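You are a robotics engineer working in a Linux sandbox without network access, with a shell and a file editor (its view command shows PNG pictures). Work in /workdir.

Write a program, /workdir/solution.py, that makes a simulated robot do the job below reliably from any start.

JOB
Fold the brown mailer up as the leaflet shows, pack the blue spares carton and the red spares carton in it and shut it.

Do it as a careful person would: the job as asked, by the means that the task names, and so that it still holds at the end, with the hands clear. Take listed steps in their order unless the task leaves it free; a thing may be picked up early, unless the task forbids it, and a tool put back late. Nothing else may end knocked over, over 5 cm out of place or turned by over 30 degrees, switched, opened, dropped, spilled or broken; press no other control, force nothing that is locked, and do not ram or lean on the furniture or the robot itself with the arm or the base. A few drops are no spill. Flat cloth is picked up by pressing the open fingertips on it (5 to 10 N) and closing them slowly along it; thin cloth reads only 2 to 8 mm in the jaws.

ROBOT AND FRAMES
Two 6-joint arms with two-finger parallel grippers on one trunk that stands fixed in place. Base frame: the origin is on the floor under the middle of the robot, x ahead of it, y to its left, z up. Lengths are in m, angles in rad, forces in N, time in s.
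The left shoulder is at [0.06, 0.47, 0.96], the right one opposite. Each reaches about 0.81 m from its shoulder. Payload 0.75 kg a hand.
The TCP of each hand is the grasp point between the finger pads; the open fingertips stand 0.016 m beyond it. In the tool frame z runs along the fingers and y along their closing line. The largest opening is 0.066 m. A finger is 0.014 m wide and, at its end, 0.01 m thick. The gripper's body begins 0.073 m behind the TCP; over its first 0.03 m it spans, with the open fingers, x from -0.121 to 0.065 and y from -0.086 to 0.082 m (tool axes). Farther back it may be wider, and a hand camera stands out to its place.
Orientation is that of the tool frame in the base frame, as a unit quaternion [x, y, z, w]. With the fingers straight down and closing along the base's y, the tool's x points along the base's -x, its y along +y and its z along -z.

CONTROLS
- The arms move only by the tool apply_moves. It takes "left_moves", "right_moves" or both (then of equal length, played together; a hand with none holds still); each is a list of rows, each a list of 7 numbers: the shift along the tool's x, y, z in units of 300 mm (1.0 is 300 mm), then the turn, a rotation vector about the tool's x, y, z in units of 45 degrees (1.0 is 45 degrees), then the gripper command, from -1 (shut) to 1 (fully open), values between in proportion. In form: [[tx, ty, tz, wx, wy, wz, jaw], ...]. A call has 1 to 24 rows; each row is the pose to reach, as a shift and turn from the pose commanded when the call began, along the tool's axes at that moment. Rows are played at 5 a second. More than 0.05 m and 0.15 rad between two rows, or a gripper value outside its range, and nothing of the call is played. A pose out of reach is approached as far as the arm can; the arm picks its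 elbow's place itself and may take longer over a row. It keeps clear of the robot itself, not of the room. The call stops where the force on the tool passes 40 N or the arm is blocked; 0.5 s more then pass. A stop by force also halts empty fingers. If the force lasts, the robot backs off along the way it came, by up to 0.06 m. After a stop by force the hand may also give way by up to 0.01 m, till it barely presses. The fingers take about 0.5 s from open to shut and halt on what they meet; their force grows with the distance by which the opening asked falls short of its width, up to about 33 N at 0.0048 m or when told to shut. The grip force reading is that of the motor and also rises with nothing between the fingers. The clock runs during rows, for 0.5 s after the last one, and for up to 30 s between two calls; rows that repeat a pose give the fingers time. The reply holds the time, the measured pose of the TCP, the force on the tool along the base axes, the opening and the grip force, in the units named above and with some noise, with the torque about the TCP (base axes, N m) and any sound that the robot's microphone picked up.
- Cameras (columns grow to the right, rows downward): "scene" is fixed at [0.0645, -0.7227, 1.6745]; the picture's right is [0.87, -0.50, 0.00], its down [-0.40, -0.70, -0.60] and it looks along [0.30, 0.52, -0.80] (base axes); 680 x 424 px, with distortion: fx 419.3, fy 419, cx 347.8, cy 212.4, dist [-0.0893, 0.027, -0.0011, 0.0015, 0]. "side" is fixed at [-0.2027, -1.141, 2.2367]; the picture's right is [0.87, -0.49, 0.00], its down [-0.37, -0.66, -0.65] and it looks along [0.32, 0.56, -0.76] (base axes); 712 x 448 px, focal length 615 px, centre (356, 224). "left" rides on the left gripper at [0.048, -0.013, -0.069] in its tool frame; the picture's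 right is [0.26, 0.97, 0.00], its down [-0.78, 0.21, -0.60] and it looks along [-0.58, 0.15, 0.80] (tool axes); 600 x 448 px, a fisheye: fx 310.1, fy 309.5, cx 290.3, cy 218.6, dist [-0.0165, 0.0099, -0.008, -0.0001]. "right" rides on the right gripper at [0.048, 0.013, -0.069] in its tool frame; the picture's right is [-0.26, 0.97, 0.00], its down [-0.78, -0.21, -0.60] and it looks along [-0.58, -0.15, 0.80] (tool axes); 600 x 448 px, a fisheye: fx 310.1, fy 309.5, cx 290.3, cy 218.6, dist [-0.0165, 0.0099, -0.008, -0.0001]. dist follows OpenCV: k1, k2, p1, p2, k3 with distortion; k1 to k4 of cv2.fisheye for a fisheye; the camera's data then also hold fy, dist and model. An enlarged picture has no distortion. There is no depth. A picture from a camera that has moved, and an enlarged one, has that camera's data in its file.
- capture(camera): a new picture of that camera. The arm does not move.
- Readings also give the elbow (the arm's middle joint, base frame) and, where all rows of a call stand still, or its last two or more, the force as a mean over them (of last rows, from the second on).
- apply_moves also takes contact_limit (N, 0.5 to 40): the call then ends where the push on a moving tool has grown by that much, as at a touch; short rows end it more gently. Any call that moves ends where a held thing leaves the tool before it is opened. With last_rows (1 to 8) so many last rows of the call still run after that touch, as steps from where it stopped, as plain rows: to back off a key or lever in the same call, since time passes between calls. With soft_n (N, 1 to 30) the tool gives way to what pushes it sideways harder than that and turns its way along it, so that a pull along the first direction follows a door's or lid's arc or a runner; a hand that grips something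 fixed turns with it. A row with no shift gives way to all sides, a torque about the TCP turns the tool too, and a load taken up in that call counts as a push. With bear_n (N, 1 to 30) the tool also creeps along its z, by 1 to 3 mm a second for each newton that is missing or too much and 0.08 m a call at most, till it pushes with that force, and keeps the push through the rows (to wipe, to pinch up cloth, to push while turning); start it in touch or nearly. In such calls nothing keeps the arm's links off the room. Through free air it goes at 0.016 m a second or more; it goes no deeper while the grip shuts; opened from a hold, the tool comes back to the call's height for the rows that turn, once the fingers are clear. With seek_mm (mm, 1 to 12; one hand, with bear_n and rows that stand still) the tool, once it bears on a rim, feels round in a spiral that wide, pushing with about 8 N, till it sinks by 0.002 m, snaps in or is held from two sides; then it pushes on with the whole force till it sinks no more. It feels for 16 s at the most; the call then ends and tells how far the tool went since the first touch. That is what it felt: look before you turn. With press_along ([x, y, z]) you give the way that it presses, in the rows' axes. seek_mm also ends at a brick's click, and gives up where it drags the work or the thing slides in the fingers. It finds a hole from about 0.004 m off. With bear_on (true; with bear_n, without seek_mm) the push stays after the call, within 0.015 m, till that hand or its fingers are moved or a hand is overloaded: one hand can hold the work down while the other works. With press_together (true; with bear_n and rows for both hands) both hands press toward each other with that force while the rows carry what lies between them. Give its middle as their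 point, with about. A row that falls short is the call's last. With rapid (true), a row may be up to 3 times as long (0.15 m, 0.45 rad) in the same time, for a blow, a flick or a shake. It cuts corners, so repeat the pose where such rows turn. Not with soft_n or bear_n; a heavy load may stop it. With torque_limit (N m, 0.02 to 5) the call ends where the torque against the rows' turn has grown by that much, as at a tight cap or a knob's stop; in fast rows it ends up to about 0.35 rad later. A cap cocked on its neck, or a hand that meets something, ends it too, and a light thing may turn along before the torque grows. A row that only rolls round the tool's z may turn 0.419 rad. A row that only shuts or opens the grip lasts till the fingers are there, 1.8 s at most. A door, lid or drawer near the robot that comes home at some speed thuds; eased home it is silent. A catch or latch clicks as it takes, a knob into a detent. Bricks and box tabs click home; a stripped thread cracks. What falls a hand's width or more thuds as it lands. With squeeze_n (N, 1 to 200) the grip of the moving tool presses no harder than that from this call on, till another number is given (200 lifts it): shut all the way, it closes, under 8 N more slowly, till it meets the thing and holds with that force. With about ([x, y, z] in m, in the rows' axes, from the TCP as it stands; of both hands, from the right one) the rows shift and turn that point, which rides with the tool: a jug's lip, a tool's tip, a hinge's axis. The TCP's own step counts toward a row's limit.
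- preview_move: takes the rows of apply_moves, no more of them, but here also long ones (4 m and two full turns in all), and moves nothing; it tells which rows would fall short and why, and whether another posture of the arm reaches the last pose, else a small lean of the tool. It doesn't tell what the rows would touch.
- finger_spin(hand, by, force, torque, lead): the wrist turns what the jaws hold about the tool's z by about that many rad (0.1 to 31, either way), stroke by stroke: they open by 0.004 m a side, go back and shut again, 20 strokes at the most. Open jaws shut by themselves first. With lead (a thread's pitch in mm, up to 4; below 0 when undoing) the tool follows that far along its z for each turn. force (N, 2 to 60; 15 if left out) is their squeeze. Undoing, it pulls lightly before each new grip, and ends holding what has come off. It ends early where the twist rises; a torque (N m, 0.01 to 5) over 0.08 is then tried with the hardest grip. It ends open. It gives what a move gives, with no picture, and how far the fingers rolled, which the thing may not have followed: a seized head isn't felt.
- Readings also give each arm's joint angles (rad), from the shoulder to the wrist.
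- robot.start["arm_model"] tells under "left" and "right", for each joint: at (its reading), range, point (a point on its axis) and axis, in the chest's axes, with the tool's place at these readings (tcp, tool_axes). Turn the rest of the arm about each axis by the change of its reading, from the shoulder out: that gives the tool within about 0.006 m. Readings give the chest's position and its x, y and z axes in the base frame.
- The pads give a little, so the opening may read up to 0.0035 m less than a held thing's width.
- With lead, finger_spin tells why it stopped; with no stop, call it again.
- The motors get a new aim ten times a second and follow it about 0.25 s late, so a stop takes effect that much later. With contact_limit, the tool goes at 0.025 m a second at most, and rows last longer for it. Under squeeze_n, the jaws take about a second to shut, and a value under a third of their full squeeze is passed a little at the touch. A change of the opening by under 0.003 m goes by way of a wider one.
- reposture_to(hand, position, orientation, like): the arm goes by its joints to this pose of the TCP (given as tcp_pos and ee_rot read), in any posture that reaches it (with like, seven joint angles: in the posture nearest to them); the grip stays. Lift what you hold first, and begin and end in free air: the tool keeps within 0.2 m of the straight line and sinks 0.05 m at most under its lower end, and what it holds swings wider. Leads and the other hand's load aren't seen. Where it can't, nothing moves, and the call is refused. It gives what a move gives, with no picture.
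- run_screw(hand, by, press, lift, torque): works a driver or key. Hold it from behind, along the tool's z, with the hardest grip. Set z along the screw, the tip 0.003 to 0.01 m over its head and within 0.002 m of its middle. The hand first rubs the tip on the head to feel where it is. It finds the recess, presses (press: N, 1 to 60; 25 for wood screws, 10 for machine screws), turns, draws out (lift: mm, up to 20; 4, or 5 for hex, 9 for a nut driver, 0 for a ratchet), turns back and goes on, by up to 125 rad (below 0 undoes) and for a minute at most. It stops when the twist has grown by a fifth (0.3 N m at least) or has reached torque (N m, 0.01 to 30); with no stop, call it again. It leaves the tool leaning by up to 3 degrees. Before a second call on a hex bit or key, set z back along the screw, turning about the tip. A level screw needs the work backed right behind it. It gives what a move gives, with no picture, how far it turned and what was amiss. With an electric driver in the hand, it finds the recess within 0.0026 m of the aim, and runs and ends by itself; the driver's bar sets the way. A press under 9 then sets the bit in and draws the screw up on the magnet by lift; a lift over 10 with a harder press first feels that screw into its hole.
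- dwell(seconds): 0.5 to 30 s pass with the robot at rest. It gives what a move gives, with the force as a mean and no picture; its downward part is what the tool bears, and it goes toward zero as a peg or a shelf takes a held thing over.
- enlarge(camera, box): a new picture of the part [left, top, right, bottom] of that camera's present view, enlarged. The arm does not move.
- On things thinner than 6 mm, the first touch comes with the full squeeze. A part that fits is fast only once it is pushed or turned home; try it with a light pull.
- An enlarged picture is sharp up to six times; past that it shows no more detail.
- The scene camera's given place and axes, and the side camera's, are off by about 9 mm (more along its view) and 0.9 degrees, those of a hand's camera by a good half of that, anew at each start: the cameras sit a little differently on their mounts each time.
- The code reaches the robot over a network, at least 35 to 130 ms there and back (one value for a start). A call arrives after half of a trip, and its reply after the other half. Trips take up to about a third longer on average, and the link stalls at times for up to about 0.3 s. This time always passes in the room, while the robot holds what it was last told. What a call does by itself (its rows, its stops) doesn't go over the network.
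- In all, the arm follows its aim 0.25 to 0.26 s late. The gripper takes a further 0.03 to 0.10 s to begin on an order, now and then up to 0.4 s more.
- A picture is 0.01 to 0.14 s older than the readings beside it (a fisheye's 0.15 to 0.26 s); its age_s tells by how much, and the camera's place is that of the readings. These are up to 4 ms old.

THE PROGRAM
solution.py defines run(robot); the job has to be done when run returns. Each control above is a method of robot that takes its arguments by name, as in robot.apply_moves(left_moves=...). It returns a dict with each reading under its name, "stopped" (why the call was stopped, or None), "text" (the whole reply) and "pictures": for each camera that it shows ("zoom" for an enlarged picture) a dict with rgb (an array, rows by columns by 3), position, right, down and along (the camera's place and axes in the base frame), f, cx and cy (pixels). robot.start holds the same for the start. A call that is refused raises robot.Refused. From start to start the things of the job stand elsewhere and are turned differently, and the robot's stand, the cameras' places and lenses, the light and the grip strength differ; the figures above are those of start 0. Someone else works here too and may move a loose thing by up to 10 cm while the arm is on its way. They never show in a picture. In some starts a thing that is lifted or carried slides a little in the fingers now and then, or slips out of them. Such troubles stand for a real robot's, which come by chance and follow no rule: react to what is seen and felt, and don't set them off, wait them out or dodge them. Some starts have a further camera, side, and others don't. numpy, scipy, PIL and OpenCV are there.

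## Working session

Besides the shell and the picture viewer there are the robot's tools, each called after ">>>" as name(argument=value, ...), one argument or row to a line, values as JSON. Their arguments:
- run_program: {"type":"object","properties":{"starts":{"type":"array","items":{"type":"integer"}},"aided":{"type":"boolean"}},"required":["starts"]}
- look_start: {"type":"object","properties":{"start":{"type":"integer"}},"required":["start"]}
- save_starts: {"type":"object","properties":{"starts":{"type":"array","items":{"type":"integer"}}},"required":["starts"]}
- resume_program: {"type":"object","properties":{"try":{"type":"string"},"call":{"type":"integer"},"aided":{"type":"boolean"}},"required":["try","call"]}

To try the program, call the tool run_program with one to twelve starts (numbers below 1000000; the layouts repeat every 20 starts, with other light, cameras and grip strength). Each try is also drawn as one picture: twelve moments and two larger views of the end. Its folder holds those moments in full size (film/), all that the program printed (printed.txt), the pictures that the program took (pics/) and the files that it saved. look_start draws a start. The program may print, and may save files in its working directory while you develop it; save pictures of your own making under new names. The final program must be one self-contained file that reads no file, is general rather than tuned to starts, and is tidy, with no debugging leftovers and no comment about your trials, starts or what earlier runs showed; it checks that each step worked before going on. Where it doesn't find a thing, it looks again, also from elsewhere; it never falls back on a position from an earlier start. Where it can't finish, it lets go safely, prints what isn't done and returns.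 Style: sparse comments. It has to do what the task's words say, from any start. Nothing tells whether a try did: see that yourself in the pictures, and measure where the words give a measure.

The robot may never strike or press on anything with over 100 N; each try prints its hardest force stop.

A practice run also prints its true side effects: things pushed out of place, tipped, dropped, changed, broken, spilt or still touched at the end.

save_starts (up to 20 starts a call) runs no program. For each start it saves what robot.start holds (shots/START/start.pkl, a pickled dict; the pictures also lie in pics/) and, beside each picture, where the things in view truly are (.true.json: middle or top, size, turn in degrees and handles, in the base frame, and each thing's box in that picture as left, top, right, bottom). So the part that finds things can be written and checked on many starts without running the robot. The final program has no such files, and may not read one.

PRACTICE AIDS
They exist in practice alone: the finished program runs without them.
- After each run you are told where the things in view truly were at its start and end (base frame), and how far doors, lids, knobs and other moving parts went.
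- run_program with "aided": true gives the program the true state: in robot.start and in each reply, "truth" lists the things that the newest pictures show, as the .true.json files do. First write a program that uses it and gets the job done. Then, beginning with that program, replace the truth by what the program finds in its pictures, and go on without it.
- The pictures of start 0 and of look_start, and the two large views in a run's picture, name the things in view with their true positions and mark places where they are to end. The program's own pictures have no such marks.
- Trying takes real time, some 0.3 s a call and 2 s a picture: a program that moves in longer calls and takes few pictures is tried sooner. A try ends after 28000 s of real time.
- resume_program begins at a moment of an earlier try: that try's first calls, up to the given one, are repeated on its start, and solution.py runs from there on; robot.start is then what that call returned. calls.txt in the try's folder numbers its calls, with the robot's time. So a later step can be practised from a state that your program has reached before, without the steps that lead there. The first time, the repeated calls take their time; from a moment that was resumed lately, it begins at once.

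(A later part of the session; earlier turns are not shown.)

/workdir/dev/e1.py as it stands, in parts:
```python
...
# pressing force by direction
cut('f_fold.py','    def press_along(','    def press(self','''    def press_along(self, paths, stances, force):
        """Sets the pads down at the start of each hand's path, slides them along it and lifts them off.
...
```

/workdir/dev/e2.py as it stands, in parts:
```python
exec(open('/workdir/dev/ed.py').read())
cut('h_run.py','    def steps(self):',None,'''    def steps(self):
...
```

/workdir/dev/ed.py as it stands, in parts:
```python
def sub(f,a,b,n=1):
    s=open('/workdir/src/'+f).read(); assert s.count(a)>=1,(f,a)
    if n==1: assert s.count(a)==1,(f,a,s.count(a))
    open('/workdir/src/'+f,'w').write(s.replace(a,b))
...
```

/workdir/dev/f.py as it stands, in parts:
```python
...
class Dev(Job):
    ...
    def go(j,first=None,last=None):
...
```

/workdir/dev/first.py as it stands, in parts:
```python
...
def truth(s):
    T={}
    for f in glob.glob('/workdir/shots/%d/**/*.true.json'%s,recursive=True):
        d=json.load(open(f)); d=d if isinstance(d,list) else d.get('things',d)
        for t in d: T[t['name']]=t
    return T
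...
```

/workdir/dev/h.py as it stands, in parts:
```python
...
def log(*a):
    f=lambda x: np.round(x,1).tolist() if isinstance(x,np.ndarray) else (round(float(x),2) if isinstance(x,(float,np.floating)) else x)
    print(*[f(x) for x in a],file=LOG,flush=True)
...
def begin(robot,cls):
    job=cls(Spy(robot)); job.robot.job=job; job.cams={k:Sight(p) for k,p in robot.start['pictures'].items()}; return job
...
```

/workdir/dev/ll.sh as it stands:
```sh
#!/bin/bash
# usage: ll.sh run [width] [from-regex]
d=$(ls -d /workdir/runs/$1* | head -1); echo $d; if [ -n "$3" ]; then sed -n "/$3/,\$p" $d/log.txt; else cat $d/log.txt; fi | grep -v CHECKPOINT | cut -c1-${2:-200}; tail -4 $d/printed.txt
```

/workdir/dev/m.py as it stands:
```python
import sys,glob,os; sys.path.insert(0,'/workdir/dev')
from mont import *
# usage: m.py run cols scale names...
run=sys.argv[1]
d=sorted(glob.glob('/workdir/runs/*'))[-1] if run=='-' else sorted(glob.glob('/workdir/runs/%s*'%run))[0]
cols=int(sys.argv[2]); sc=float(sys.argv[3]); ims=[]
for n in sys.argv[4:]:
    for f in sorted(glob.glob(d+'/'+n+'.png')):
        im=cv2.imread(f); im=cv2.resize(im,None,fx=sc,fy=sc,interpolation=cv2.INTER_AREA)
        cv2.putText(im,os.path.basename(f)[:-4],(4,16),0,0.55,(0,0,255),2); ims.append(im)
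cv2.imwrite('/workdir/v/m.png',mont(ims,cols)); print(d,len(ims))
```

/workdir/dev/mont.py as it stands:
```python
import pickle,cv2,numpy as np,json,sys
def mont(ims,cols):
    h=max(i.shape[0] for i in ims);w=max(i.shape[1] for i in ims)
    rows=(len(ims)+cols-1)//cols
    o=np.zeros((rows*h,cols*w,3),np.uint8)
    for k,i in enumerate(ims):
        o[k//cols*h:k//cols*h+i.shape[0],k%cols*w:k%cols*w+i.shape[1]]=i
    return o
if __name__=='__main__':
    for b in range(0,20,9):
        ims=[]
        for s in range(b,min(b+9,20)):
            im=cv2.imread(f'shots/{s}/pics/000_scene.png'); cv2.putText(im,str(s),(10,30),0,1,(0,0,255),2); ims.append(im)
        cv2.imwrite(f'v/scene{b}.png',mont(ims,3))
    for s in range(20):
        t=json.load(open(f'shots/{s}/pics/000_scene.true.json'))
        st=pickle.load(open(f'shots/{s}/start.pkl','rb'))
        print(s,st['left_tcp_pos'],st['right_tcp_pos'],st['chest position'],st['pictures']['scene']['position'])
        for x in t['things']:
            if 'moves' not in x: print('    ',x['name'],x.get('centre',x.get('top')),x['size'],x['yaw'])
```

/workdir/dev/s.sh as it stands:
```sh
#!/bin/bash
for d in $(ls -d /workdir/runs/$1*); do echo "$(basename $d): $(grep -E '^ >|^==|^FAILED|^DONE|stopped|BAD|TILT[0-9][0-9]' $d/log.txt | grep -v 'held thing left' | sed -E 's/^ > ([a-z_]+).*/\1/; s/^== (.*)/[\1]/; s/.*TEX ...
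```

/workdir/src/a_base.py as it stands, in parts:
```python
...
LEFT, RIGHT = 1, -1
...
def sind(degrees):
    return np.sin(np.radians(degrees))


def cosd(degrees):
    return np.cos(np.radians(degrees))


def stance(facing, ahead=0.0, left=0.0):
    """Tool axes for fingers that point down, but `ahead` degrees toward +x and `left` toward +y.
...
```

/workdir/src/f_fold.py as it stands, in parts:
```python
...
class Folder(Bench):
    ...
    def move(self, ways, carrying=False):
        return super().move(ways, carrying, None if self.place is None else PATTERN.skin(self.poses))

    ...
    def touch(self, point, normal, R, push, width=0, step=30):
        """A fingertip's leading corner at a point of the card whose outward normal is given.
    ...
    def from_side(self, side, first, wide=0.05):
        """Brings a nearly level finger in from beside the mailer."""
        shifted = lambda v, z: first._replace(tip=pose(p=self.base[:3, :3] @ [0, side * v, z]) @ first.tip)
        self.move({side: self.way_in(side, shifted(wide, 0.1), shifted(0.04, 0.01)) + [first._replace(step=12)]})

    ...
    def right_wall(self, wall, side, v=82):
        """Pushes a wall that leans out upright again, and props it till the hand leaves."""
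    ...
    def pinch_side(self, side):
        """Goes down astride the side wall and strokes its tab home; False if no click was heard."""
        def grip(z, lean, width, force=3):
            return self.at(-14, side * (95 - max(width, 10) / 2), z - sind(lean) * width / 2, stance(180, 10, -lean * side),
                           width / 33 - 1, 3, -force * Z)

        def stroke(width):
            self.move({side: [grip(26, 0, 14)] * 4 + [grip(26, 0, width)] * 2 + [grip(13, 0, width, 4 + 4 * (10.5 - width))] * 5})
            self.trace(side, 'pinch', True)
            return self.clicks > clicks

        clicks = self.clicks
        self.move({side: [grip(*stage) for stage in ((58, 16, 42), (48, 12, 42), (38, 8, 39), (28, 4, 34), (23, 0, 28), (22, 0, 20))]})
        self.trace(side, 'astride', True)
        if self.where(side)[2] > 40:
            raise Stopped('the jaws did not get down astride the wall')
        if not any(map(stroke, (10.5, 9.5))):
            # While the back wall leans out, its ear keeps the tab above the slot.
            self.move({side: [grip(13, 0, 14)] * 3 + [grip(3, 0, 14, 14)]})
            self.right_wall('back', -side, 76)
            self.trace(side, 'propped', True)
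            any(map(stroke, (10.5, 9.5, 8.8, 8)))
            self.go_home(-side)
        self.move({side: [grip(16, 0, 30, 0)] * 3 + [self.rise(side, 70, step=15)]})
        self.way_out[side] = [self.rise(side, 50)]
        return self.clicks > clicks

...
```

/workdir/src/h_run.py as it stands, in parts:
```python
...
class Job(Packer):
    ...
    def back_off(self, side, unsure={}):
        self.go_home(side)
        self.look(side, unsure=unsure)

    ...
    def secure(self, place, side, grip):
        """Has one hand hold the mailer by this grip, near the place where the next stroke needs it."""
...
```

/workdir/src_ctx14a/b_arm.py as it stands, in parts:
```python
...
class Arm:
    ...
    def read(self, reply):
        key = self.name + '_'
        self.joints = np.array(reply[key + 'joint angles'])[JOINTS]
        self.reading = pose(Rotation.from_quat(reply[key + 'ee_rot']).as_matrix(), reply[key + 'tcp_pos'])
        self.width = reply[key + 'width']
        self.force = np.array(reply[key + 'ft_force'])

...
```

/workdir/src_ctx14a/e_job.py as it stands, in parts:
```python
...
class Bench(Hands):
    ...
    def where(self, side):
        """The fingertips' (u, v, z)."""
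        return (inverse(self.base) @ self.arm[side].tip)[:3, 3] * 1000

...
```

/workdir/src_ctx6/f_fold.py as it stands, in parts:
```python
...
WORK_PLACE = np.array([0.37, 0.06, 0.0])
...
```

```bash
cd /workdir; for s in 800 801 802 805; do dev/ll.sh 078_start$s 190 '> right_wall back [-0-9]* 76' | grep -v 'TEXT.*held thing\|detour' | sed -n '1p;3,11p' | sed -E 's/ l[BF]E=[0-9]+//g'; done; dev/ll.sh 078_start216 200 '== lock_left' | sed -n 7,16p;  grep -h 'stopped in' runs/078_start304/log.txt | grep -v 'held thing' | cut -c1-120; dev/s.sh 078_start304; grep -c ' pinch [lr]' runs/078_start{637,304,216}/log.txt
```

```text
/workdir/runs/078_start800
   w060 right l [63.9, 79.7, 33.5] e [2.5, 6.2, -6.2] w 0.3 g 25.3 B=79 F=87 rBE=90 rFE=90 rI=120 rO=90 rTp=54  | box err -6 4 1.2 tilt 1
   w061 propped r [-12.8, -87.8, 3.7] e [1.2, 0.2, 0.7] w 14.9 g 9.7 B=79 F=87 rBE=90 rFE=90 rI=120 rO=90 rTp=54  | box err -6 4 1.2 tilt 1
   w062 pinch r [-14.4, -96.8, 5.1] e [-0.4, -7.1, -7.9] w 10.0 g 9.7 B=86 F=87 lW=2 rBE=90 rFE=90 rI=116 rO=90 rTp=63  | box err -5 -2 -0.8 tilt 1
   w063 pinch r [-15.7, -93.7, 6.2] e [-1.7, -3.7, -6.8] w 10.8 g 9.3 B=86 F=87 rBE=90 rFE=90 rI=116 rO=90 rTp=64  | box err -7 1 0.2 tilt 2
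   w064 pinch r [-15.0, -95.5, 7.0] e [-1.0, -5.5, -6.0] w 10.2 g 15.0 B=86 F=86 rBE=90 rFE=90 rI=117 rO=90 rTp=63  | box err -7 -1 -0.8 tilt 2
   w065 pinch r [-15.2, -92.8, 5.3] e [-1.2, -2.8, -7.7] w 10.8 g 19.7 B=86 F=86 rBE=90 rFE=90 rI=116 rO=90 rTp=64  | box err -7 2 -0.8 tilt 2
## o066 262 OK 0.66 at [342, 34, 3] moved [-25, -28, 3]  err -1 3 0 B=78 F=86 Lid=6 T=-3 rBE=87 rFE=88 rI=98(72) rO=52 rTp=81(39)
## o067 265 OK 0.74 at [343, 34, 3] moved [1, 0, 0]  err -2 3 0 B=78 F=85 Lid=5 T=-3 rBE=87 rFE=88 rI=65(72) rO=53 rTp=46(39)
   c068 blue True  [542.0, -167.0, 88.0] true (array([ 540., -163.,  748.]), 89.0, 0)
/workdir/runs/078_start801
   w058 right l [63.4, 81.0, 31.0] e [2.0, 7.4, -8.7] w 0.0 g 23.3 B=78 F=88 rBE=90 rFE=91 rI=121 rO=90 rTp=53  | box err -2 2 2.2 tilt 1
   w059 propped r [-14.5, -86.9, 4.5] e [-0.5, 1.1, 1.5] w 15.8 g 9.1 B=78 F=88 rBE=90 rFE=91 rI=121 rO=90 rTp=53  | box err -2 2 2.2 tilt 1
   w060 pinch r [-16.7, -95.0, 5.4] e [-2.7, -5.2, -7.6] w 9.2 g 24.8 B=84 F=88 rBE=90 rFE=90 rI=119 rO=90 rTp=60  | box err -1 -3 1.2 tilt 1
   w061 pinch r [-16.1, -93.0, 6.6] e [-2.1, -3.0, -6.4] w 10.7 g 7.1 B=88 F=88 lW=-3 rBE=90 rFE=90 rI=115 rO=90 rTp=65  | box err -2 -0 0.2 tilt 2
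   w062 pinch r [-13.1, -97.5, 5.3] e [0.9, -7.5, -7.7] w 9.4 g 4.6 B=87 F=87 lW=2 rBE=90 rFE=90 rI=118 rO=90 rTp=62  | box err 0 -6 -0.8 tilt 0
   w063 pinch r [-13.1, -89.6, 13.7] e [0.9, 0.4, 0.7] w 11.4 g 15.5 B=88 F=87 lW=2 rBE=90 rFE=90 rI=117 rO=90 rTp=63  | box err -6 4 1.2 tilt 8
## o064 252 OK 0.63 at [347, 27, 5] moved [-20, -34, 5]  err 2 3 -0 B=80 F=87 Lid=7 T=-20(0) rBE=86 rFE=87 rI=97(72) rO=52 rTp=80(39)
## o065 255 OK 0.74 at [347, 27, 5] moved [0, 0, 0]  err 2 3 -0 B=80 F=87 Lid=7 T=-3(0) rBE=86 rFE=86 rI=96(72) rO=51 rTp=18(39)
   c066 blue True  [542.0, -178.0, 247.0] true (array([ 545., -174.,  748.]), -113.0, 0)
/workdir/runs/078_start802
   w063 right l [64.6, 80.9, 31.9] e [3.2, 7.4, -7.7] w 0.1 g 18.5 B=78 F=88 lW=6 rBE=90 rFE=90 rI=115 rO=90 rTp=57  | box err -4 -1 0.8 tilt 1
   w064 propped r [-10.9, -85.1, 5.5] e [3.1, 2.9, 2.5] w 16.4 g 10.9 B=78 F=88 lW=6 rBE=90 rFE=90 rI=115 rO=90 rTp=57  | box err -4 -1 0.8 tilt 1
   w065 pinch r [-14.1, -96.6, 5.8] e [-0.1, -6.9, -7.2] w 10.3 g 0.7 B=85 F=88 rBE=90 rFE=90 rI=117 rO=90 rTp=63  | box err -6 -9 -2.2 tilt 1
   w066 pinch r [-15.3, -93.9, 6.7] e [-1.3, -3.9, -6.3] w 10.5 g 8.8 B=85 F=87 rBE=90 rFE=90 rI=116 rO=90 rTp=64  | box err -8 -5 -1.2 tilt 2
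   w067 pinch r [-14.6, -98.2, 6.1] e [-0.6, -8.2, -6.9] w 9.8 g 5.1 B=85 F=87 lW=2 rBE=90 rFE=90 rI=116 rO=90 rTp=64  | box err -7 -10 -2.2 tilt 0
   w068 pinch r [-15.3, -94.7, 6.0] e [-1.3, -4.7, -7.0] w 10.2 g 10.8 B=86 F=87 rBE=90 rFE=90 rI=116 rO=90 rTp=64  | box err -9 -6 -2.2 tilt 2
## o069 264 OK 0.61 at [340, 43, 2] moved [-29, -14, 2]  err -1 -2 0 B=79 F=85 Lid=3 rBE=86 rFE=85 rI=95(70) rO=51 rTp=75(40)
## o070 267 OK 0.72 at [341, 43, 2] moved [0, 0, 0]  err -2 -2 -0 B=80 F=85 rBE=85 rFE=83(88) rI=68 rO=52 rTp=44(40)
   c071 blue True  [445.0, -184.0, 33.0] true (array([ 443., -186.,  748.]), 32.0, 0)
/workdir/runs/078_start805
   w066 right l [64.5, 80.8, 32.3] e [3.2, 7.2, -7.4] w 0.0 g 25.9 B=78 F=87 lW=2 rBE=90 rFE=90 rI=122 rO=90 rTp=50  | box err -9 -5 0.1 tilt 1
   w067 propped r [-12.6, -87.3, 4.7] e [1.4, 0.7, 1.7] w 16.5 g 11.8 B=78 F=87 lW=2 rBE=90 rFE=90 rI=122 rO=90 rTp=50  | box err -9 -5 0.1 tilt 1
   w068 pinch r [-15.3, -91.4, 8.9] e [-1.3, -1.6, -4.1] w 12.7 g 10.9 B=78 F=87 rBE=90 rFE=90 rI=121 rO=90 rTp=56  | box err -10 -6 0.1 tilt 2
   w069 pinch r [-13.9, -95.1, 5.8] e [0.1, -5.1, -7.2] w 10.8 g 6.2 B=85 F=87 lW=-4 rBE=90 rFE=90 rI=118 rO=90 rTp=61  | box err -10 -9 -1.9 tilt 2
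   w070 pinch r [-15.5, -94.1, 5.2] e [-1.5, -4.1, -7.8] w 10.5 g 8.9 B=86 F=87 rBE=90 rFE=90 rI=118 rO=90 rTp=62  | box err -11 -8 -1.9 tilt 2
   w071 pinch r [-15.0, -93.6, 5.4] e [-1.0, -3.6, -7.6] w 10.9 g 14.7 B=86 F=87 rBE=90 rFE=90 rI=117 rO=90 rTp=63  | box err -12 -7 -1.9 tilt 3
## o072 271 OK 0.62 at [327, 37, 4] moved [-41, -23, 4]  err -4 -5 0 B=78 F=85 T=-8(0) rBE=85 rFE=87 rI=97(72) rO=51 rTp=80(39)
## o073 274 OK 0.76 at [328, 37, 4] moved [0, 0, 0]  err -5 -5 0 B=78 F=85 T=-3 rBE=81(87) rFE=83(87) rI=80(72) rO=50 rTp=15(39)
   c074 blue True  [590.0, -118.0, 196.0] true (array([ 583., -126.,  748.]), -164.0, 0)
## o070 273 OK 0.80 at [375, 64, 0] moved [0, 1, 0]  err -2 -3 -0 B=83 F=88 Lid=3 T=-3 lBE=93 lFE=95 lO=12
 > roll_side 1
   w071 outer up l [-12.6, 105.7, 87.5] e [-3.0, -1.3, 0.1] w 41.7 g 0.0 B=84 F=87 lFE=95 lI=12 lO=71 lTp=51 rBE=89 rFE=89 rI=95 rO=90 rTp=84  | box err -2 -3 -0.3 tilt 0
   w072 over l [-11.6, 70.5, 66.3] e [-3.5, -3.4, 5.7] w 41.7 g 0.1 B=84 F=87 lBE=95 lFE=99 lI=9 lO=91 lTp=67 rBE=89 rFE=89 rI=95 rO=90 rTp=84  | box err -2 -3 -0.3 tilt 0
## o073 285 OK 0.58 at [378, 42, 4] moved [3, -22, 3]  err -2 -1 0 B=83 F=88 lBE=99 lFE=96 lI=98(1) lO=49 lTp=81(35)
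## o074 288 OK 0.74 at [378, 42, 4] moved [0, 0, 0]  err -2 -1 0 B=84 F=88 lBE=101 lFE=95 lI=30(1) lO=50 lTp=10(35)
   c075 blue True  [637.0, -152.0, 330.0] true (array([ 635., -152.,  748.]), -30.0, 0)
   c076 red True  [594.0, -78.0, 174.0] true (array([591., -81., 748.]), 174.0, 0)
 > shift [370.0, 60.0, 0.0]
## o077 297 OK 0.69 at [368, 60, 0] moved [-2, 0, 0]  err -2 -1 0 B=83 F=88 lBE=93 lFE=93 lI=29(1) lO=51 lTp=10(35)
   TEXT 84 stopped in row 5 (right hand): the force on the tool passed its limit at 40 N (the readings are from after th
078_start304:  [get_ready] slide_to [start_back] drag*2 lift_lid*2 [raise_front] drag <84 stopped in row 5 (right hand): the force on the tool passed i> drag lift_front fold_front [raise_back] fold_back [turn_in_ears] shift fold_ear*4 [square_ends] right_wall*2 [lock_right] lift_side roll_side pinch_side [lock_left] lift_side roll_side pinch_side DONE t 632.0 calls 290
runs/078_start637/log.txt:3
runs/078_start304/log.txt:2
runs/078_start216/log.txt:4
```

```bash
cd /workdir; python3 dev/m.py 076_start637 2 1.0 'w074*' 'w076*' 'w077*' 'w078*'
```

```text
/workdir/runs/076_start637 4
```

View /workdir/v/m.png

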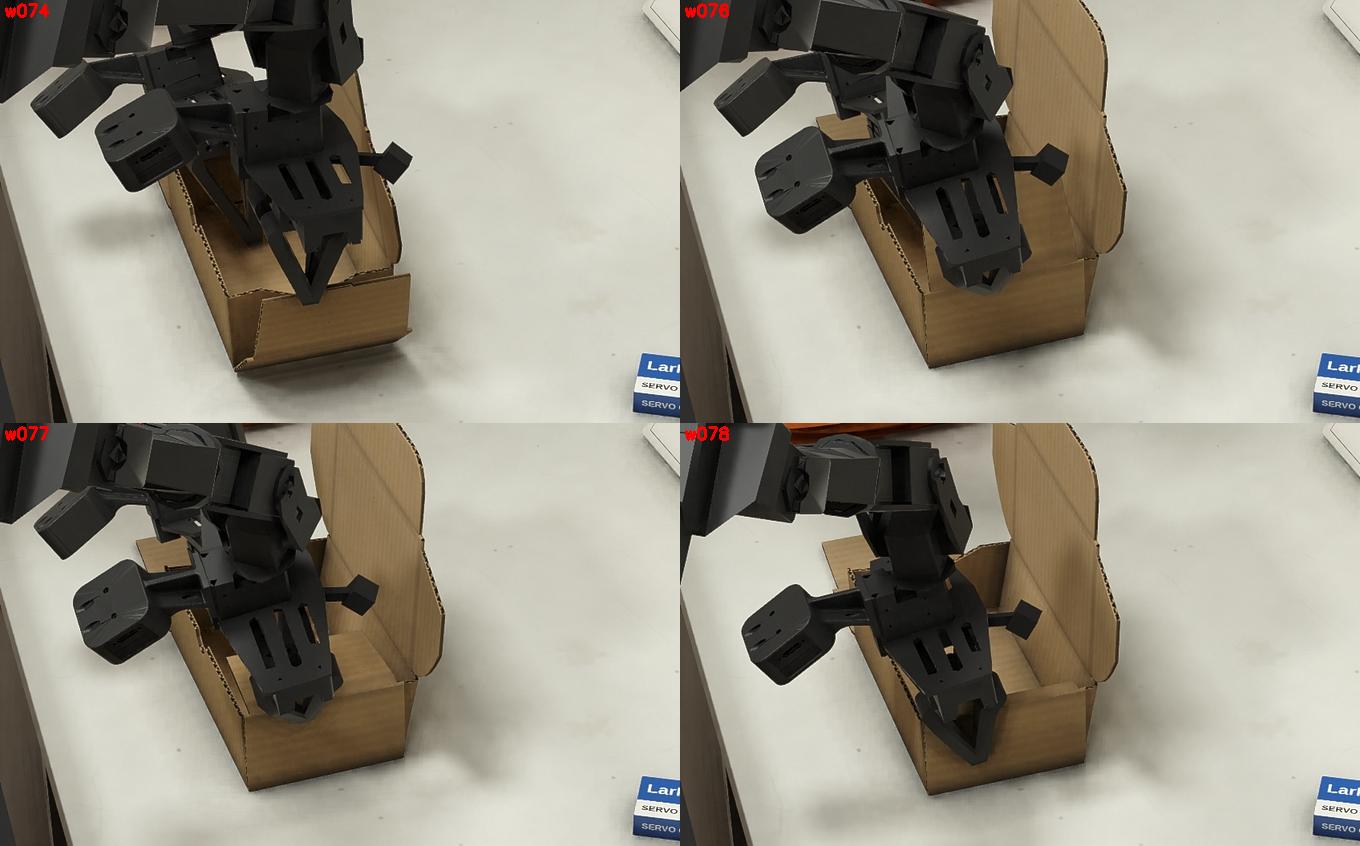

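```bash
cd /workdir; python3 - <<'E'
exec(open('/workdir/dev/ed.py').read())
sub('f_fold.py','if not any(map(stroke, (10.5, 9.5))):','if not any(map(stroke, (10.5, 9.5))) and self.where(side)[2] < 16:')
E
cat > dev/y6.py <<'E'
save=lambda *a:None
class Faulty(Dev):
    def square_ends(j):
        log('!!!! FAULT back wall half squared')
        j.secure(WORK_PLACE, LEFT, j.hold_side)
        R=stance(85,0,58)
        def point(angle, force, gap=0.0):
            way = lambda a: cosd(a) * U + sind(a) * Z
            spot = np.array([51.5, -82, 1.5]) + 34 * way(angle) + (4 + gap) * way(angle - 90)
            return j.touch(spot, way(angle - 90), R, force * way(angle + 90))
        j.from_side(RIGHT,point(72,0,12),.08)
        for a in range(76,97,2):
            j.move({RIGHT:[point(a,1)._replace(step=4)]*3+[point(72,0,6)._replace(step=3)]*3})
            j.robot.enlarge(camera='scene',box=[250,100,600,350]); B=j.robot.truth.get('B',{'now':0})['now']; log('   B',a,B)
            if B>=78 or (not B and a>=86): break
        j.back_off(RIGHT,{'back':(55,95)})
        j.right_wall('front',RIGHT); j.back_off(RIGHT,{'front':(55,95)})
    def until(j,done,attempt,trouble,tries=4):
        super().until(done,attempt,trouble,4 if 'would not lock' in trouble else tries)
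def run(robot):
    j=begin(robot,Faulty); j.go(None,'lock_left')
E
dev/mk.sh y6
```

```text
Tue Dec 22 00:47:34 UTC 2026
```

>>> run_program(
  starts=[820,821,822,823,825,827],
  aided=true,
)

```text
start 820: the program ran to its end; ended at 793 s after 357 calls; force stops 2, the hardest at 40 N; side effects: none; picture: runs/079_start820/film.png
truly, at the start (base frame, m): brown mailer middle [0.394, 0.149, 0.741], turned -70.0 degrees; blue spares carton middle [0.54, -0.163, 0.748], turned 89.0 degrees; brown mailer inside top [0.397, 0.15, 0.743], turned -70.0 degrees; red spares carton middle [0.564, -0.001, 0.748], turned 158.0 degrees; brown mailer right inner wall middle [0.457, -0.026, 0.741], turned to -0.0 degrees (shut 90.0, open 0.0); brown mailer front wall middle [0.318, 0.122, 0.741], turned to 0.0 degrees (shut 90.0, open 0.0); brown mailer right wall top middle [0.446, 0.003, 0.741], turned to -0.0 degrees (shut 90.0, open 0.0); brown mailer right front ear middle [0.357, 0.016, 0.741], turned to -0.0 degrees (shut 90.0, open 0.0); brown mailer left front ear middle [0.281, 0.228, 0.741], turned to -0.0 degrees (shut 90.0, open 0.0); brown mailer right outer wall middle [0.435, 0.034, 0.741], turned to -0.0 degrees (shut 90.0, open 0.0); brown mailer left outer wall middle [0.352, 0.264, 0.741], turned to -0.0 degrees (shut 90.0, open 0.0); brown mailer left wall top middle [0.341, 0.295, 0.741], turned to -0.0 degrees (shut 90.0, open 0.0); brown mailer back wall middle [0.469, 0.176, 0.741], turned to -0.0 degrees (shut 90.0, open 0.0); brown mailer left back ear middle [0.43, 0.282, 0.741], turned to 0.0 degrees (shut 90.0, open 0.0); fifth rib middle [0.459, -0.373, 0.762], turned 0.0 degrees; brown mailer left inner wall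 middle [0.33, 0.324, 0.741], turned to -0.0 degrees (shut 90.0, open 0.0)
truly, at the end (base frame, m): brown mailer middle [0.362, 0.066, 0.741], turned -89.0 degrees; blue spares carton middle [0.54, -0.163, 0.748], turned 89.0 degrees; brown mailer inside top [0.366, 0.066, 0.743], turned -89.0 degrees; red spares carton middle [0.566, -0.048, 0.748], turned 157.0 degrees; brown mailer left lid wing middle [0.423, 0.17, 0.849], turned to -1.0 degrees (shut 90.0, open 0.0); brown mailer right lid wing middle [0.426, -0.036, 0.849], turned to 1.1 degrees (shut 90.0, open 0.0); brown mailer left wall top middle [0.361, 0.156, 0.8], turned to 80.2 degrees (shut 90.0, open 0.0); brown mailer right wall top middle [0.364, -0.024, 0.8], turned to 78.7 degrees (shut 90.0, open 0.0); brown mailer left outer wall middle [0.361, 0.159, 0.771], turned to 89.6 degrees (shut 90.0, open 0.0); brown mailer left front ear middle [0.331, 0.155, 0.77], turned to 89.4 degrees (shut 90.0, open 0.0); brown mailer left inner wall middle [0.361, 0.152, 0.772], turned to 99.0 degrees (shut 90.0, open 0.0); brown mailer right outer wall middle [0.364, -0.028, 0.771], turned to 89.6 degrees (shut 90.0, open 0.0); brown mailer left back ear middle [0.393, 0.157, 0.772], turned to 89.4 degrees (shut 90.0, open 0.0); brown mailer right front ear middle [0.334, -0.025, 0.77], turned to 89.4 degrees (shut 90.0, open 0.0); brown mailer right inner wall middle [0.364, -0.02, 0.773], turned to 100.5 degrees (shut 90.0, open 0.0); brown mailer right back ear middle [0.397, -0.024, 0.772], turned to 89.4 degrees (shut 90.0, open 0.0)
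truly, parts that move: brown mailer right inner wall turns from 90 (shut) to 0 (open) degrees: -0 at the start, -0 to 107.7 on the way, 100.5 at the end; brown mailer front wall turns from 90 (shut) to 0 (open) degrees: 0 at the start, -0.1 to 149 on the way, 88.1 at the end; brown mailer right wall top turns from 90 (shut) to 0 (open) degrees: -0 at the start, -0.4 to 80 on the way, 78.7 at the end; brown mailer right front ear turns from 90 (shut) to 0 (open) degrees: -0 at the start, -36.8 to 172 on the way, 89.4 at the end; brown mailer left front ear turns from 90 (shut) to 0 (open) degrees: -0 at the start, -36.8 to 168.3 on the way, 89.4 at the end; brown mailer right outer wall turns from 90 (shut) to 0 (open) degrees: -0 at the start, -0.7 to 90.9 on the way, 89.6 at the end; brown mailer left outer wall turns from 90 (shut) to 0 (open) degrees: -0 at the start, -0.2 to 90.8 on the way, 89.6 at the end; brown mailer left wall top turns from 90 (shut) to 0 (open) degrees: -0 at the start, -0.5 to 80.2 on the way, 80.2 at the end

start 821: the program ran to its end; ended at 634 s after 281 calls; force stops 0; side effects: none; picture: runs/079_start821/film.png
truly, at the start (base frame, m): brown mailer middle [0.385, 0.196, 0.741], turned -85.0 degrees; blue spares carton middle [0.545, -0.174, 0.748], turned -113.0 degrees; brown mailer inside top [0.389, 0.196, 0.743], turned -85.0 degrees; red spares carton middle [0.545, -0.029, 0.748], turned 107.0 degrees; brown mailer right inner wall middle [0.403, 0.01, 0.741], turned to -0.0 degrees (shut 90.0, open 0.0); brown mailer left front ear middle [0.295, 0.3, 0.741], turned to -0.0 degrees (shut 90.0, open 0.0); brown mailer front wall middle [0.305, 0.188, 0.741], turned to 0.0 degrees (shut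 90.0, open 0.0); brown mailer right wall top middle [0.4, 0.042, 0.741], turned to -0.0 degrees (shut 90.0, open 0.0); brown mailer left outer wall middle [0.373, 0.318, 0.741], turned to -0.0 degrees (shut 90.0, open 0.0); brown mailer left wall top middle [0.37, 0.35, 0.741], turned to -0.0 degrees (shut 90.0, open 0.0); brown mailer right front ear middle [0.317, 0.076, 0.741], turned to -0.0 degrees (shut 90.0, open 0.0); brown mailer right outer wall middle [0.397, 0.074, 0.741], turned to -0.0 degrees (shut 90.0, open 0.0); brown mailer left inner wall middle [0.367, 0.381, 0.741], turned to -0.0 degrees (shut 90.0, open 0.0); brown mailer left back ear middle [0.453, 0.315, 0.741], turned to 0.0 degrees (shut 90.0, open 0.0); brown mailer back wall middle [0.465, 0.204, 0.741], turned to -0.0 degrees (shut 90.0, open 0.0); fifth rib middle [0.459, -0.323, 0.762], turned 0.0 degrees
truly, at the end (base frame, m): brown mailer middle [0.359, 0.066, 0.741], turned -91.0 degrees; blue spares carton middle [0.545, -0.174, 0.748], turned -113.0 degrees; brown mailer inside top [0.363, 0.066, 0.743], turned -91.0 degrees; red spares carton middle [0.545, -0.029, 0.748], turned 107.0 degrees; brown mailer left lid wing middle [0.422, 0.168, 0.849], turned to -1.3 degrees (shut 90.0, open 0.0); brown mailer right lid wing middle [0.419, -0.038, 0.849], turned to 1.2 degrees (shut 90.0, open 0.0); brown mailer left wall top middle [0.36, 0.156, 0.8], turned to 82.9 degrees (shut 90.0, open 0.0); brown mailer right wall top middle [0.358, -0.025, 0.8], turned to 76.4 degrees (shut 90.0, open 0.0); brown mailer left outer wall middle [0.36, 0.159, 0.771], turned to 89.5 degrees (shut 90.0, open 0.0); brown mailer left front ear middle [0.33, 0.156, 0.77], turned to 89.4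 degrees (shut 90.0, open 0.0); brown mailer left inner wall middle [0.36, 0.152, 0.772], turned to 96.3 degrees (shut 90.0, open 0.0); brown mailer right outer wall middle [0.358, -0.028, 0.771], turned to 89.6 degrees (shut 90.0, open 0.0); brown mailer left back ear middle [0.392, 0.155, 0.771], turned to 89.4 degrees (shut 90.0, open 0.0); brown mailer right inner wall middle [0.358, -0.021, 0.773], turned to 102.7 degrees (shut 90.0, open 0.0); brown mailer right front ear middle [0.327, -0.024, 0.77], turned to 89.4 degrees (shut 90.0, open 0.0); brown mailer right back ear middle [0.39, -0.025, 0.771], turned to 89.4 degrees (shut 90.0, open 0.0)
truly, parts that move: brown mailer right inner wall turns from 90 (shut) to 0 (open) degrees: -0 at the start, -0 to 111.5 on the way, 102.7 at the end; brown mailer left front ear turns from 90 (shut) to 0 (open) degrees: -0 at the start, -27.9 to 168.5 on the way, 89.4 at the end; brown mailer front wall turns from 90 (shut) to 0 (open) degrees: 0 at the start, 0 to 146.9 on the way, 86.6 at the end; brown mailer right wall top turns from 90 (shut) to 0 (open) degrees: -0 at the start, -0.4 to 78 on the way, 76.4 at the end; brown mailer left outer wall turns from 90 (shut) to 0 (open) degrees: -0 at the start, -0.2 to 90.7 on the way, 89.5 at the end; brown mailer left wall top turns from 90 (shut) to 0 (open) degrees: -0 at the start, -0.3 to 90.5 on the way, 82.9 at the end; brown mailer right front ear turns from 90 (shut) to 0 (open) degrees: -0 at the start, -27.9 to 169.1 on the way, 89.4 at the end; brown mailer right outer wall turns from 90 (shut) to 0 (open) degrees: -0 at the start, -0.8 to 90.7 on the way, 89.6 at the end

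start 822: the program ran to its end; ended at 859 s after 372 calls; force stops 0; side effects: none; picture: runs/079_start822/film.png
truly, at the start (base frame, m): brown mailer middle [0.348, 0.133, 0.741], turned -55.0 degrees; blue spares carton middle [0.419, -0.15, 0.748], turned 30.0 degrees; brown mailer inside top [0.351, 0.135, 0.743], turned -55.0 degrees; red spares carton middle [0.581, -0.14, 0.748], turned 97.0 degrees; brown mailer back wall middle [0.414, 0.179, 0.741], turned to -0.0 degrees (shut 90.0, open 0.0); brown mailer left back ear middle [0.349, 0.27, 0.741], turned to 0.0 degrees (shut 90.0, open 0.0); brown mailer left outer wall middle [0.278, 0.234, 0.741], turned to -0.0 degrees (shut 90.0, open 0.0); brown mailer left wall top middle [0.26, 0.26, 0.741], turned to -0.0 degrees (shut 90.0, open 0.0); brown mailer left lid wing middle [0.421, 0.309, 0.741], turned to 0.0 degrees (shut 90.0, open 0.0); brown mailer lid middle [0.479, 0.224, 0.741], turned to -0.0 degrees (shut 90.0, open 0.0); brown mailer right front ear middle [0.347, -0.005, 0.741], turned to -0.0 degrees (shut 90.0, open 0.0); brown mailer left inner wall middle [0.242, 0.286, 0.741], turned to -0.0 degrees (shut 90.0, open 0.0); brown mailer front wall middle [0.282, 0.087, 0.741], turned to 0.0 degrees (shut 90.0, open 0.0); brown mailer left front ear middle [0.219, 0.18, 0.741], turned to -0.0 degrees (shut 90.0, open 0.0); brown mailer right back ear middle [0.477, 0.085, 0.741], turned to 0.0 degrees (shut 90.0, open 0.0); brown mailer right outer wall middle [0.418, 0.032, 0.741], turned to -0.0 degrees (shut 90.0, open 0.0)
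truly, at the end (base frame, m): brown mailer middle [0.385, 0.078, 0.792], turned -77.0 degrees; blue spares carton middle [0.484, -0.155, 0.748], turned 30.0 degrees; brown mailer inside top [0.387, 0.078, 0.789], turned -77.0 degrees; red spares carton middle [0.581, -0.14, 0.748], turned 97.0 degrees; brown mailer left front ear middle [0.388, 0.171, 0.827], turned to 89.4 degrees (shut 90.0, open 0.0); brown mailer left wall top middle [0.404, 0.214, 0.8], turned to 33.0 degrees (shut 90.0, open 0.0); brown mailer left outer wall middle [0.382, 0.191, 0.796], turned to 52.4 degrees (shut 90.0, open 0.0); brown mailer left inner wall middle [0.424, 0.193, 0.802], turned to 70.4 degrees (shut 90.0, open 0.0); brown mailer right front ear middle [0.427, -0.001, 0.827], turned to 98.6 degrees (shut 90.0, open 0.0); brown mailer left back ear middle [0.399, 0.174, 0.764], turned to 87.5 degrees (shut 90.0, open 0.0); brown mailer right outer wall middle [0.431, -0.028, 0.796], turned to 46.8 degrees (shut 90.0, open 0.0); brown mailer right wall top middle [0.459, -0.042, 0.799], turned to 38.7 degrees (shut 90.0, open 0.0); brown mailer front wall middle [0.405, 0.082, 0.849], turned to 86.8 degrees (shut 90.0, open 0.0); brown mailer right inner wall middle [0.47, -0.015, 0.802], turned to 65.2 degrees (shut 90.0, open 0.0); brown mailer left lid wing middle [0.475, 0.204, 0.742], turned to -0.1 degrees (shut 90.0, open 0.0); brown mailer right back ear middle [0.439, 0.0, 0.764], turned to 93.9 degrees (shut 90.0, open 0.0)
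truly, parts that move: brown mailer back wall turns from 90 (shut) to 0 (open) degrees: -0 at the start, -0 to 145.3 on the way, 81.1 at the end; brown mailer left back ear turns from 90 (shut) to 0 (open) degrees: 0 at the start, -20.4 to 164.3 on the way, 87.5 at the end; brown mailer left outer wall turns from 90 (shut) to 0 (open) degrees: -0 at the start, -0.4 to 90.6 on the way, 52.4 at the end; brown mailer left wall top turns from 90 (shut) to 0 (open) degrees: -0 at the start, -0.4 to 61.1 on the way, 33 at the end; brown mailer left lid wing turns from 90 (shut) to 0 (open) degrees: 0 at the start, -6.6 to 2.2 on the way, -0.1 at the end; brown mailer lid turns from 90 (shut) to 0 (open) degrees: -0 at the start, -1.3 to 14.2 on the way, 0.7 at the end; brown mailer right front ear turns from 90 (shut) to 0 (open) degrees: -0 at the start, -32 to 172 on the way, 98.6 at the end; brown mailer left inner wall turns from 90 (shut) to 0 (open) degrees: -0 at the start, -0 to 131.2 on the way, 70.4 at the end
FAILED lock_left the mailer could not be made out

start 823: the program ran to its end; ended at 733 s after 324 calls; force stops 0; side effects: none; picture: runs/079_start823/film.png
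truly, at the start (base frame, m): brown mailer middle [0.448, 0.164, 0.741], turned -71.0 degrees; blue spares carton middle [0.406, -0.142, 0.748], turned -35.0 degrees; brown mailer inside top [0.452, 0.166, 0.743], turned -71.0 degrees; red spares carton middle [0.627, -0.076, 0.748], turned 154.0 degrees; brown mailer front wall middle [0.372, 0.138, 0.741], turned to 0.0 degrees (shut 90.0, open 0.0); brown mailer left front ear middle [0.336, 0.244, 0.741], turned to -0.0 degrees (shut 90.0, open 0.0); brown mailer left outer wall middle [0.407, 0.28, 0.741], turned to -0.0 degrees (shut 90.0, open 0.0); brown mailer left wall top middle [0.397, 0.31, 0.741], turned to -0.0 degrees (shut 90.0, open 0.0); brown mailer back wall middle [0.524, 0.191, 0.741], turned to -0.0 degrees (shut 90.0, open 0.0); brown mailer left back ear middle [0.485, 0.296, 0.741], turned to 0.0 degrees (shut 90.0, open 0.0); brown mailer left inner wall middle [0.386, 0.34, 0.741], turned to -0.0 degrees (shut 90.0, open 0.0); brown mailer right front ear middle [0.41, 0.032, 0.741], turned to -0.0 degrees (shut 90.0, open 0.0); brown mailer right outer wall middle [0.488, 0.049, 0.741], turned to -0.0 degrees (shut 90.0, open 0.0); brown mailer right wall top middle [0.499, 0.018, 0.741], turned to -0.0 degrees (shut 90.0, open 0.0); brown mailer right back ear middle [0.56, 0.084, 0.741], turned to 0.0 degrees (shut 90.0, open 0.0); brown mailer lid middle [0.598, 0.217, 0.741], turned to -0.0 degrees (shut 90.0, open 0.0)
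truly, at the end (base frame, m): brown mailer middle [0.373, 0.058, 0.741], turned -91.0 degrees; blue spares carton middle [0.488, -0.158, 0.748], turned -35.0 degrees; brown mailer inside top [0.377, 0.058, 0.743], turned -91.0 degrees; red spares carton middle [0.608, -0.095, 0.748], turned 154.0 degrees; brown mailer left lid wing middle [0.441, 0.159, 0.849], turned to 0.1 degrees (shut 90.0, open 0.0); brown mailer right lid wing middle [0.435, -0.047, 0.849], turned to 1.0 degrees (shut 90.0, open 0.0); brown mailer left wall top middle [0.375, 0.148, 0.8], turned to 81.6 degrees (shut 90.0, open 0.0); brown mailer right wall top middle [0.371, -0.032, 0.8], turned to 79.2 degrees (shut 90.0, open 0.0); brown mailer left outer wall middle [0.375, 0.151, 0.771], turned to 89.5 degrees (shut 90.0, open 0.0); brown mailer left front ear middle [0.345, 0.149, 0.77], turned to 89.4 degrees (shut 90.0, open 0.0); brown mailer left inner wall middle [0.375, 0.144, 0.772], turned to 97.6 degrees (shut 90.0, open 0.0); brown mailer right outer wall middle [0.371, -0.036, 0.771], turned to 89.6 degrees (shut 90.0, open 0.0); brown mailer right front ear middle [0.34, -0.031, 0.77], turned to 89.4 degrees (shut 90.0, open 0.0); brown mailer left back ear middle [0.408, 0.147, 0.772], turned to 89.4 degrees (shut 90.0, open 0.0); brown mailer right inner wall middle [0.371, -0.028, 0.773], turned to 99.9 degrees (shut 90.0, open 0.0); brown mailer right back ear middle [0.403, -0.033, 0.772], turned to 89.4 degrees (shut 90.0, open 0.0)
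truly, parts that move: brown mailer front wall turns from 90 (shut) to 0 (open) degrees: 0 at the start, 0 to 147 on the way, 87.2 at the end; brown mailer left front ear turns from 90 (shut) to 0 (open) degrees: -0 at the start, -27.9 to 165.8 on the way, 89.4 at the end; brown mailer left outer wall turns from 90 (shut) to 0 (open) degrees: -0 at the start, -0.1 to 90.6 on the way, 89.5 at the end; brown mailer left wall top turns from 90 (shut) to 0 (open) degrees: -0 at the start, -0.4 to 84.5 on the way, 81.6 at the end; brown mailer back wall turns from 90 (shut) to 0 (open) degrees: -0 at the start, -0 to 142.6 on the way, 82.8 at the end; brown mailer left back ear turns from 90 (shut) to 0 (open) degrees: 0 at the start, -13.5 to 167.2 on the way, 89.4 at the end; brown mailer left inner wall turns from 90 (shut) to 0 (open) degrees: -0 at the start, -0 to 100.8 on the way, 97.6 at the end; brown mailer right front ear turns from 90 (shut) to 0 (open) degrees: -0 at the start, -27.9 to 167.8 on the way, 89.4 at the end

start 825: the program ran to its end; ended at 730 s after 316 calls; force stops 0; side effects: none; picture: runs/079_start825/film.png
truly, at the start (base frame, m): brown mailer middle [0.338, 0.092, 0.741], turned -92.0 degrees; blue spares carton middle [0.583, -0.126, 0.748], turned -164.0 degrees; brown mailer inside top [0.342, 0.091, 0.743], turned -92.0 degrees; red spares carton middle [0.487, -0.104, 0.748], turned 35.0 degrees; brown mailer left outer wall middle [0.343, 0.214, 0.741], turned to -0.0 degrees (shut 90.0, open 0.0); brown mailer left front ear middle [0.264, 0.207, 0.741], turned to -0.0 degrees (shut 90.0, open 0.0); brown mailer left wall top middle [0.344, 0.246, 0.741], turned to -0.0 degrees (shut 90.0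, open 0.0); brown mailer front wall middle [0.258, 0.095, 0.741], turned to 0.0 degrees (shut 90.0, open 0.0); wing jig middle [0.539, -0.62, 0.763], turned -90.0 degrees; brown mailer left back ear middle [0.422, 0.201, 0.741], turned to 0.0 degrees (shut 90.0, open 0.0); brown mailer left inner wall middle [0.345, 0.278, 0.741], turned to -0.0 degrees (shut 90.0, open 0.0); brown mailer back wall middle [0.419, 0.089, 0.741], turned to -0.0 degrees (shut 90.0, open 0.0); brown mailer left lid wing middle [0.502, 0.189, 0.741], turned to 0.0 degrees (shut 90.0, open 0.0); brown mailer right front ear middle [0.255, -0.018, 0.741], turned to -0.0 degrees (shut 90.0, open 0.0); brown mailer right outer wall middle [0.334, -0.031, 0.741], turned to -0.0 degrees (shut 90.0, open 0.0); brown mailer lid middle [0.498, 0.086, 0.741], turned to -0.0 degrees (shut 90.0, open 0.0)
truly, at the end (base frame, m): brown mailer middle [0.361, 0.056, 0.741], turned -90.0 degrees; blue spares carton middle [0.583, -0.126, 0.748], turned -164.0 degrees; brown mailer inside top [0.365, 0.056, 0.743], turned -90.0 degrees; red spares carton middle [0.54, -0.058, 0.748], turned 36.0 degrees; brown mailer left lid wing middle [0.424, 0.159, 0.849], turned to -1.3 degrees (shut 90.0, open 0.0); brown mailer right lid wing middle [0.422, -0.048, 0.849], turned to 1.1 degrees (shut 90.0, open 0.0); brown mailer left wall top middle [0.362, 0.146, 0.8], turned to 81.1 degrees (shut 90.0, open 0.0); brown mailer right wall top middle [0.361, -0.035, 0.8], turned to 79.0 degrees (shut 90.0, open 0.0); brown mailer left outer wall middle [0.362, 0.149, 0.771], turned to 89.5 degrees (shut 90.0, open 0.0); brown mailer left front ear middle [0.331, 0.146, 0.77], turned to 89.4 degrees (shut 90.0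, open 0.0); brown mailer left inner wall middle [0.362, 0.142, 0.772], turned to 98.1 degrees (shut 90.0, open 0.0); brown mailer right outer wall middle [0.361, -0.038, 0.771], turned to 89.6 degrees (shut 90.0, open 0.0); brown mailer right front ear middle [0.331, -0.034, 0.77], turned to 89.4 degrees (shut 90.0, open 0.0); brown mailer left back ear middle [0.393, 0.146, 0.771], turned to 89.4 degrees (shut 90.0, open 0.0); brown mailer right inner wall middle [0.361, -0.031, 0.773], turned to 100.2 degrees (shut 90.0, open 0.0); brown mailer right back ear middle [0.393, -0.034, 0.771], turned to 89.4 degrees (shut 90.0, open 0.0)
truly, parts that move: brown mailer left outer wall turns from 90 (shut) to 0 (open) degrees: -0 at the start, -0.3 to 90.7 on the way, 89.5 at the end; brown mailer left front ear turns from 90 (shut) to 0 (open) degrees: -0 at the start, -27.9 to 166.8 on the way, 89.4 at the end; brown mailer left wall top turns from 90 (shut) to 0 (open) degrees: -0 at the start, -0.5 to 92.4 on the way, 81.1 at the end; brown mailer front wall turns from 90 (shut) to 0 (open) degrees: 0 at the start, 0 to 146.9 on the way, 87.3 at the end; brown mailer left back ear turns from 90 (shut) to 0 (open) degrees: 0 at the start, -18.1 to 164.5 on the way, 89.4 at the end; brown mailer left inner wall turns from 90 (shut) to 0 (open) degrees: -0 at the start, -0 to 107.3 on the way, 98.1 at the end; brown mailer back wall turns from 90 (shut) to 0 (open) degrees: -0 at the start, -0 to 144.4 on the way, 84.7 at the end; brown mailer left lid wing turns from 90 (shut) to 0 (open) degrees: 0 at the start, -2.5 to 8.4 on the way, -1.3 at the end

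start 827: the program ran to its end; ended at 731 s after 289 calls; force stops 0; side effects: none; picture: runs/079_start827/film.png
truly, at the start (base frame, m): brown mailer middle [0.308, 0.064, 0.741], turned -84.0 degrees; blue spares carton middle [0.46, -0.127, 0.748], turned 41.0 degrees; brown mailer inside top [0.312, 0.064, 0.743], turned -84.0 degrees; red spares carton middle [0.559, -0.122, 0.748], turned -5.0 degrees; brown mailer right inner wall middle [0.327, -0.121, 0.741], turned to -0.0 degrees (shut 90.0, open 0.0); brown mailer right wall top middle [0.324, -0.09, 0.741], turned to -0.0 degrees (shut 90.0, open 0.0); brown mailer right outer wall middle [0.321, -0.058, 0.741], turned to -0.0 degrees (shut 90.0, open 0.0); fifth rib middle [0.459, -0.373, 0.762], turned 0.0 degrees; brown mailer right back ear middle [0.398, -0.04, 0.741], turned to 0.0 degrees (shut 90.0, open 0.0); brown mailer left outer wall middle [0.295, 0.186, 0.741], turned to -0.0 degrees (shut 90.0, open 0.0); third rib middle [0.491, -0.369, 0.762], turned 0.0 degrees; brown mailer left back ear middle [0.375, 0.184, 0.741], turned to 0.0 degrees (shut 90.0, open 0.0); brown mailer left wall top middle [0.292, 0.218, 0.741], turned to -0.0 degrees (shut 90.0, open 0.0); brown mailer right front ear middle [0.241, -0.056, 0.741], turned to -0.0 degrees (shut 90.0, open 0.0); brown mailer back wall middle [0.388, 0.072, 0.741], turned to -0.0 degrees (shut 90.0, open 0.0); brown mailer left inner wall middle [0.289, 0.249, 0.741], turned to -0.0 degrees (shut 90.0, open 0.0)
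truly, at the end (base frame, m): brown mailer middle [0.381, 0.048, 0.792], turned -87.0 degrees; blue spares carton middle [0.497, -0.17, 0.748], turned 40.0 degrees; brown mailer inside top [0.383, 0.048, 0.789], turned -87.0 degrees; red spares carton middle [0.559, -0.122, 0.748], turned -5.0 degrees; brown mailer left inner wall middle [0.375, 0.234, 0.793], turned to 1.3 degrees (shut 90.0, open 0.0); brown mailer left wall top middle [0.374, 0.202, 0.792], turned to 1.2 degrees (shut 90.0, open 0.0); brown mailer right front ear middle [0.409, -0.042, 0.829], turned to 88.3 degrees (shut 90.0, open 0.0); brown mailer left front ear middle [0.4, 0.137, 0.829], turned to 95.0 degrees (shut 90.0, open 0.0); brown mailer left outer wall middle [0.375, 0.17, 0.792], turned to 0.9 degrees (shut 90.0, open 0.0); brown mailer right outer wall middle [0.409, -0.062, 0.796], turned to 52.0 degrees (shut 90.0, open 0.0); brown mailer right wall top middle [0.436, -0.079, 0.801], turned to 39.0 degrees (shut 90.0, open 0.0); brown mailer right inner wall middle [0.448, -0.052, 0.803], turned to 67.9 degrees (shut 90.0, open 0.0); brown mailer right back ear middle [0.422, -0.041, 0.764], turned to 87.8 degrees (shut 90.0, open 0.0); brown mailer left back ear middle [0.413, 0.138, 0.764], turned to 93.9 degrees (shut 90.0, open 0.0); brown mailer front wall middle [0.4, 0.049, 0.851], turned to 84.7 degrees (shut 90.0, open 0.0); brown mailer left lid wing middle [0.493, 0.157, 0.745], turned to -0.1 degrees (shut 90.0, open 0.0)
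truly, parts that move: brown mailer right inner wall turns from 90 (shut) to 0 (open) degrees: -0 at the start, -0 to 116.4 on the way, 67.9 at the end; brown mailer right wall top turns from 90 (shut) to 0 (open) degrees: -0 at the start, -0.4 to 70.7 on the way, 39 at the end; brown mailer right outer wall turns from 90 (shut) to 0 (open) degrees: -0 at the start, -0.8 to 90.7 on the way, 52 at the end; brown mailer right back ear turns from 90 (shut) to 0 (open) degrees: 0 at the start, -18 to 158.6 on the way, 87.8 at the end; brown mailer left outer wall turns from 90 (shut) to 0 (open) degrees: -0 at the start, -0.1 to 1.6 on the way, 0.9 at the end; brown mailer left back ear turns from 90 (shut) to 0 (open) degrees: 0 at the start, -18 to 163.2 on the way, 93.9 at the end; brown mailer left wall top turns from 90 (shut) to 0 (open) degrees: -0 at the start, -0.4 to 1.2 on the way, 1.2 at the end; brown mailer right front ear turns from 90 (shut) to 0 (open) degrees: -0 at the start, -31.4 to 170.3 on the way, 88.3 at the end
FAILED lock_right the mailer could not be made out
```

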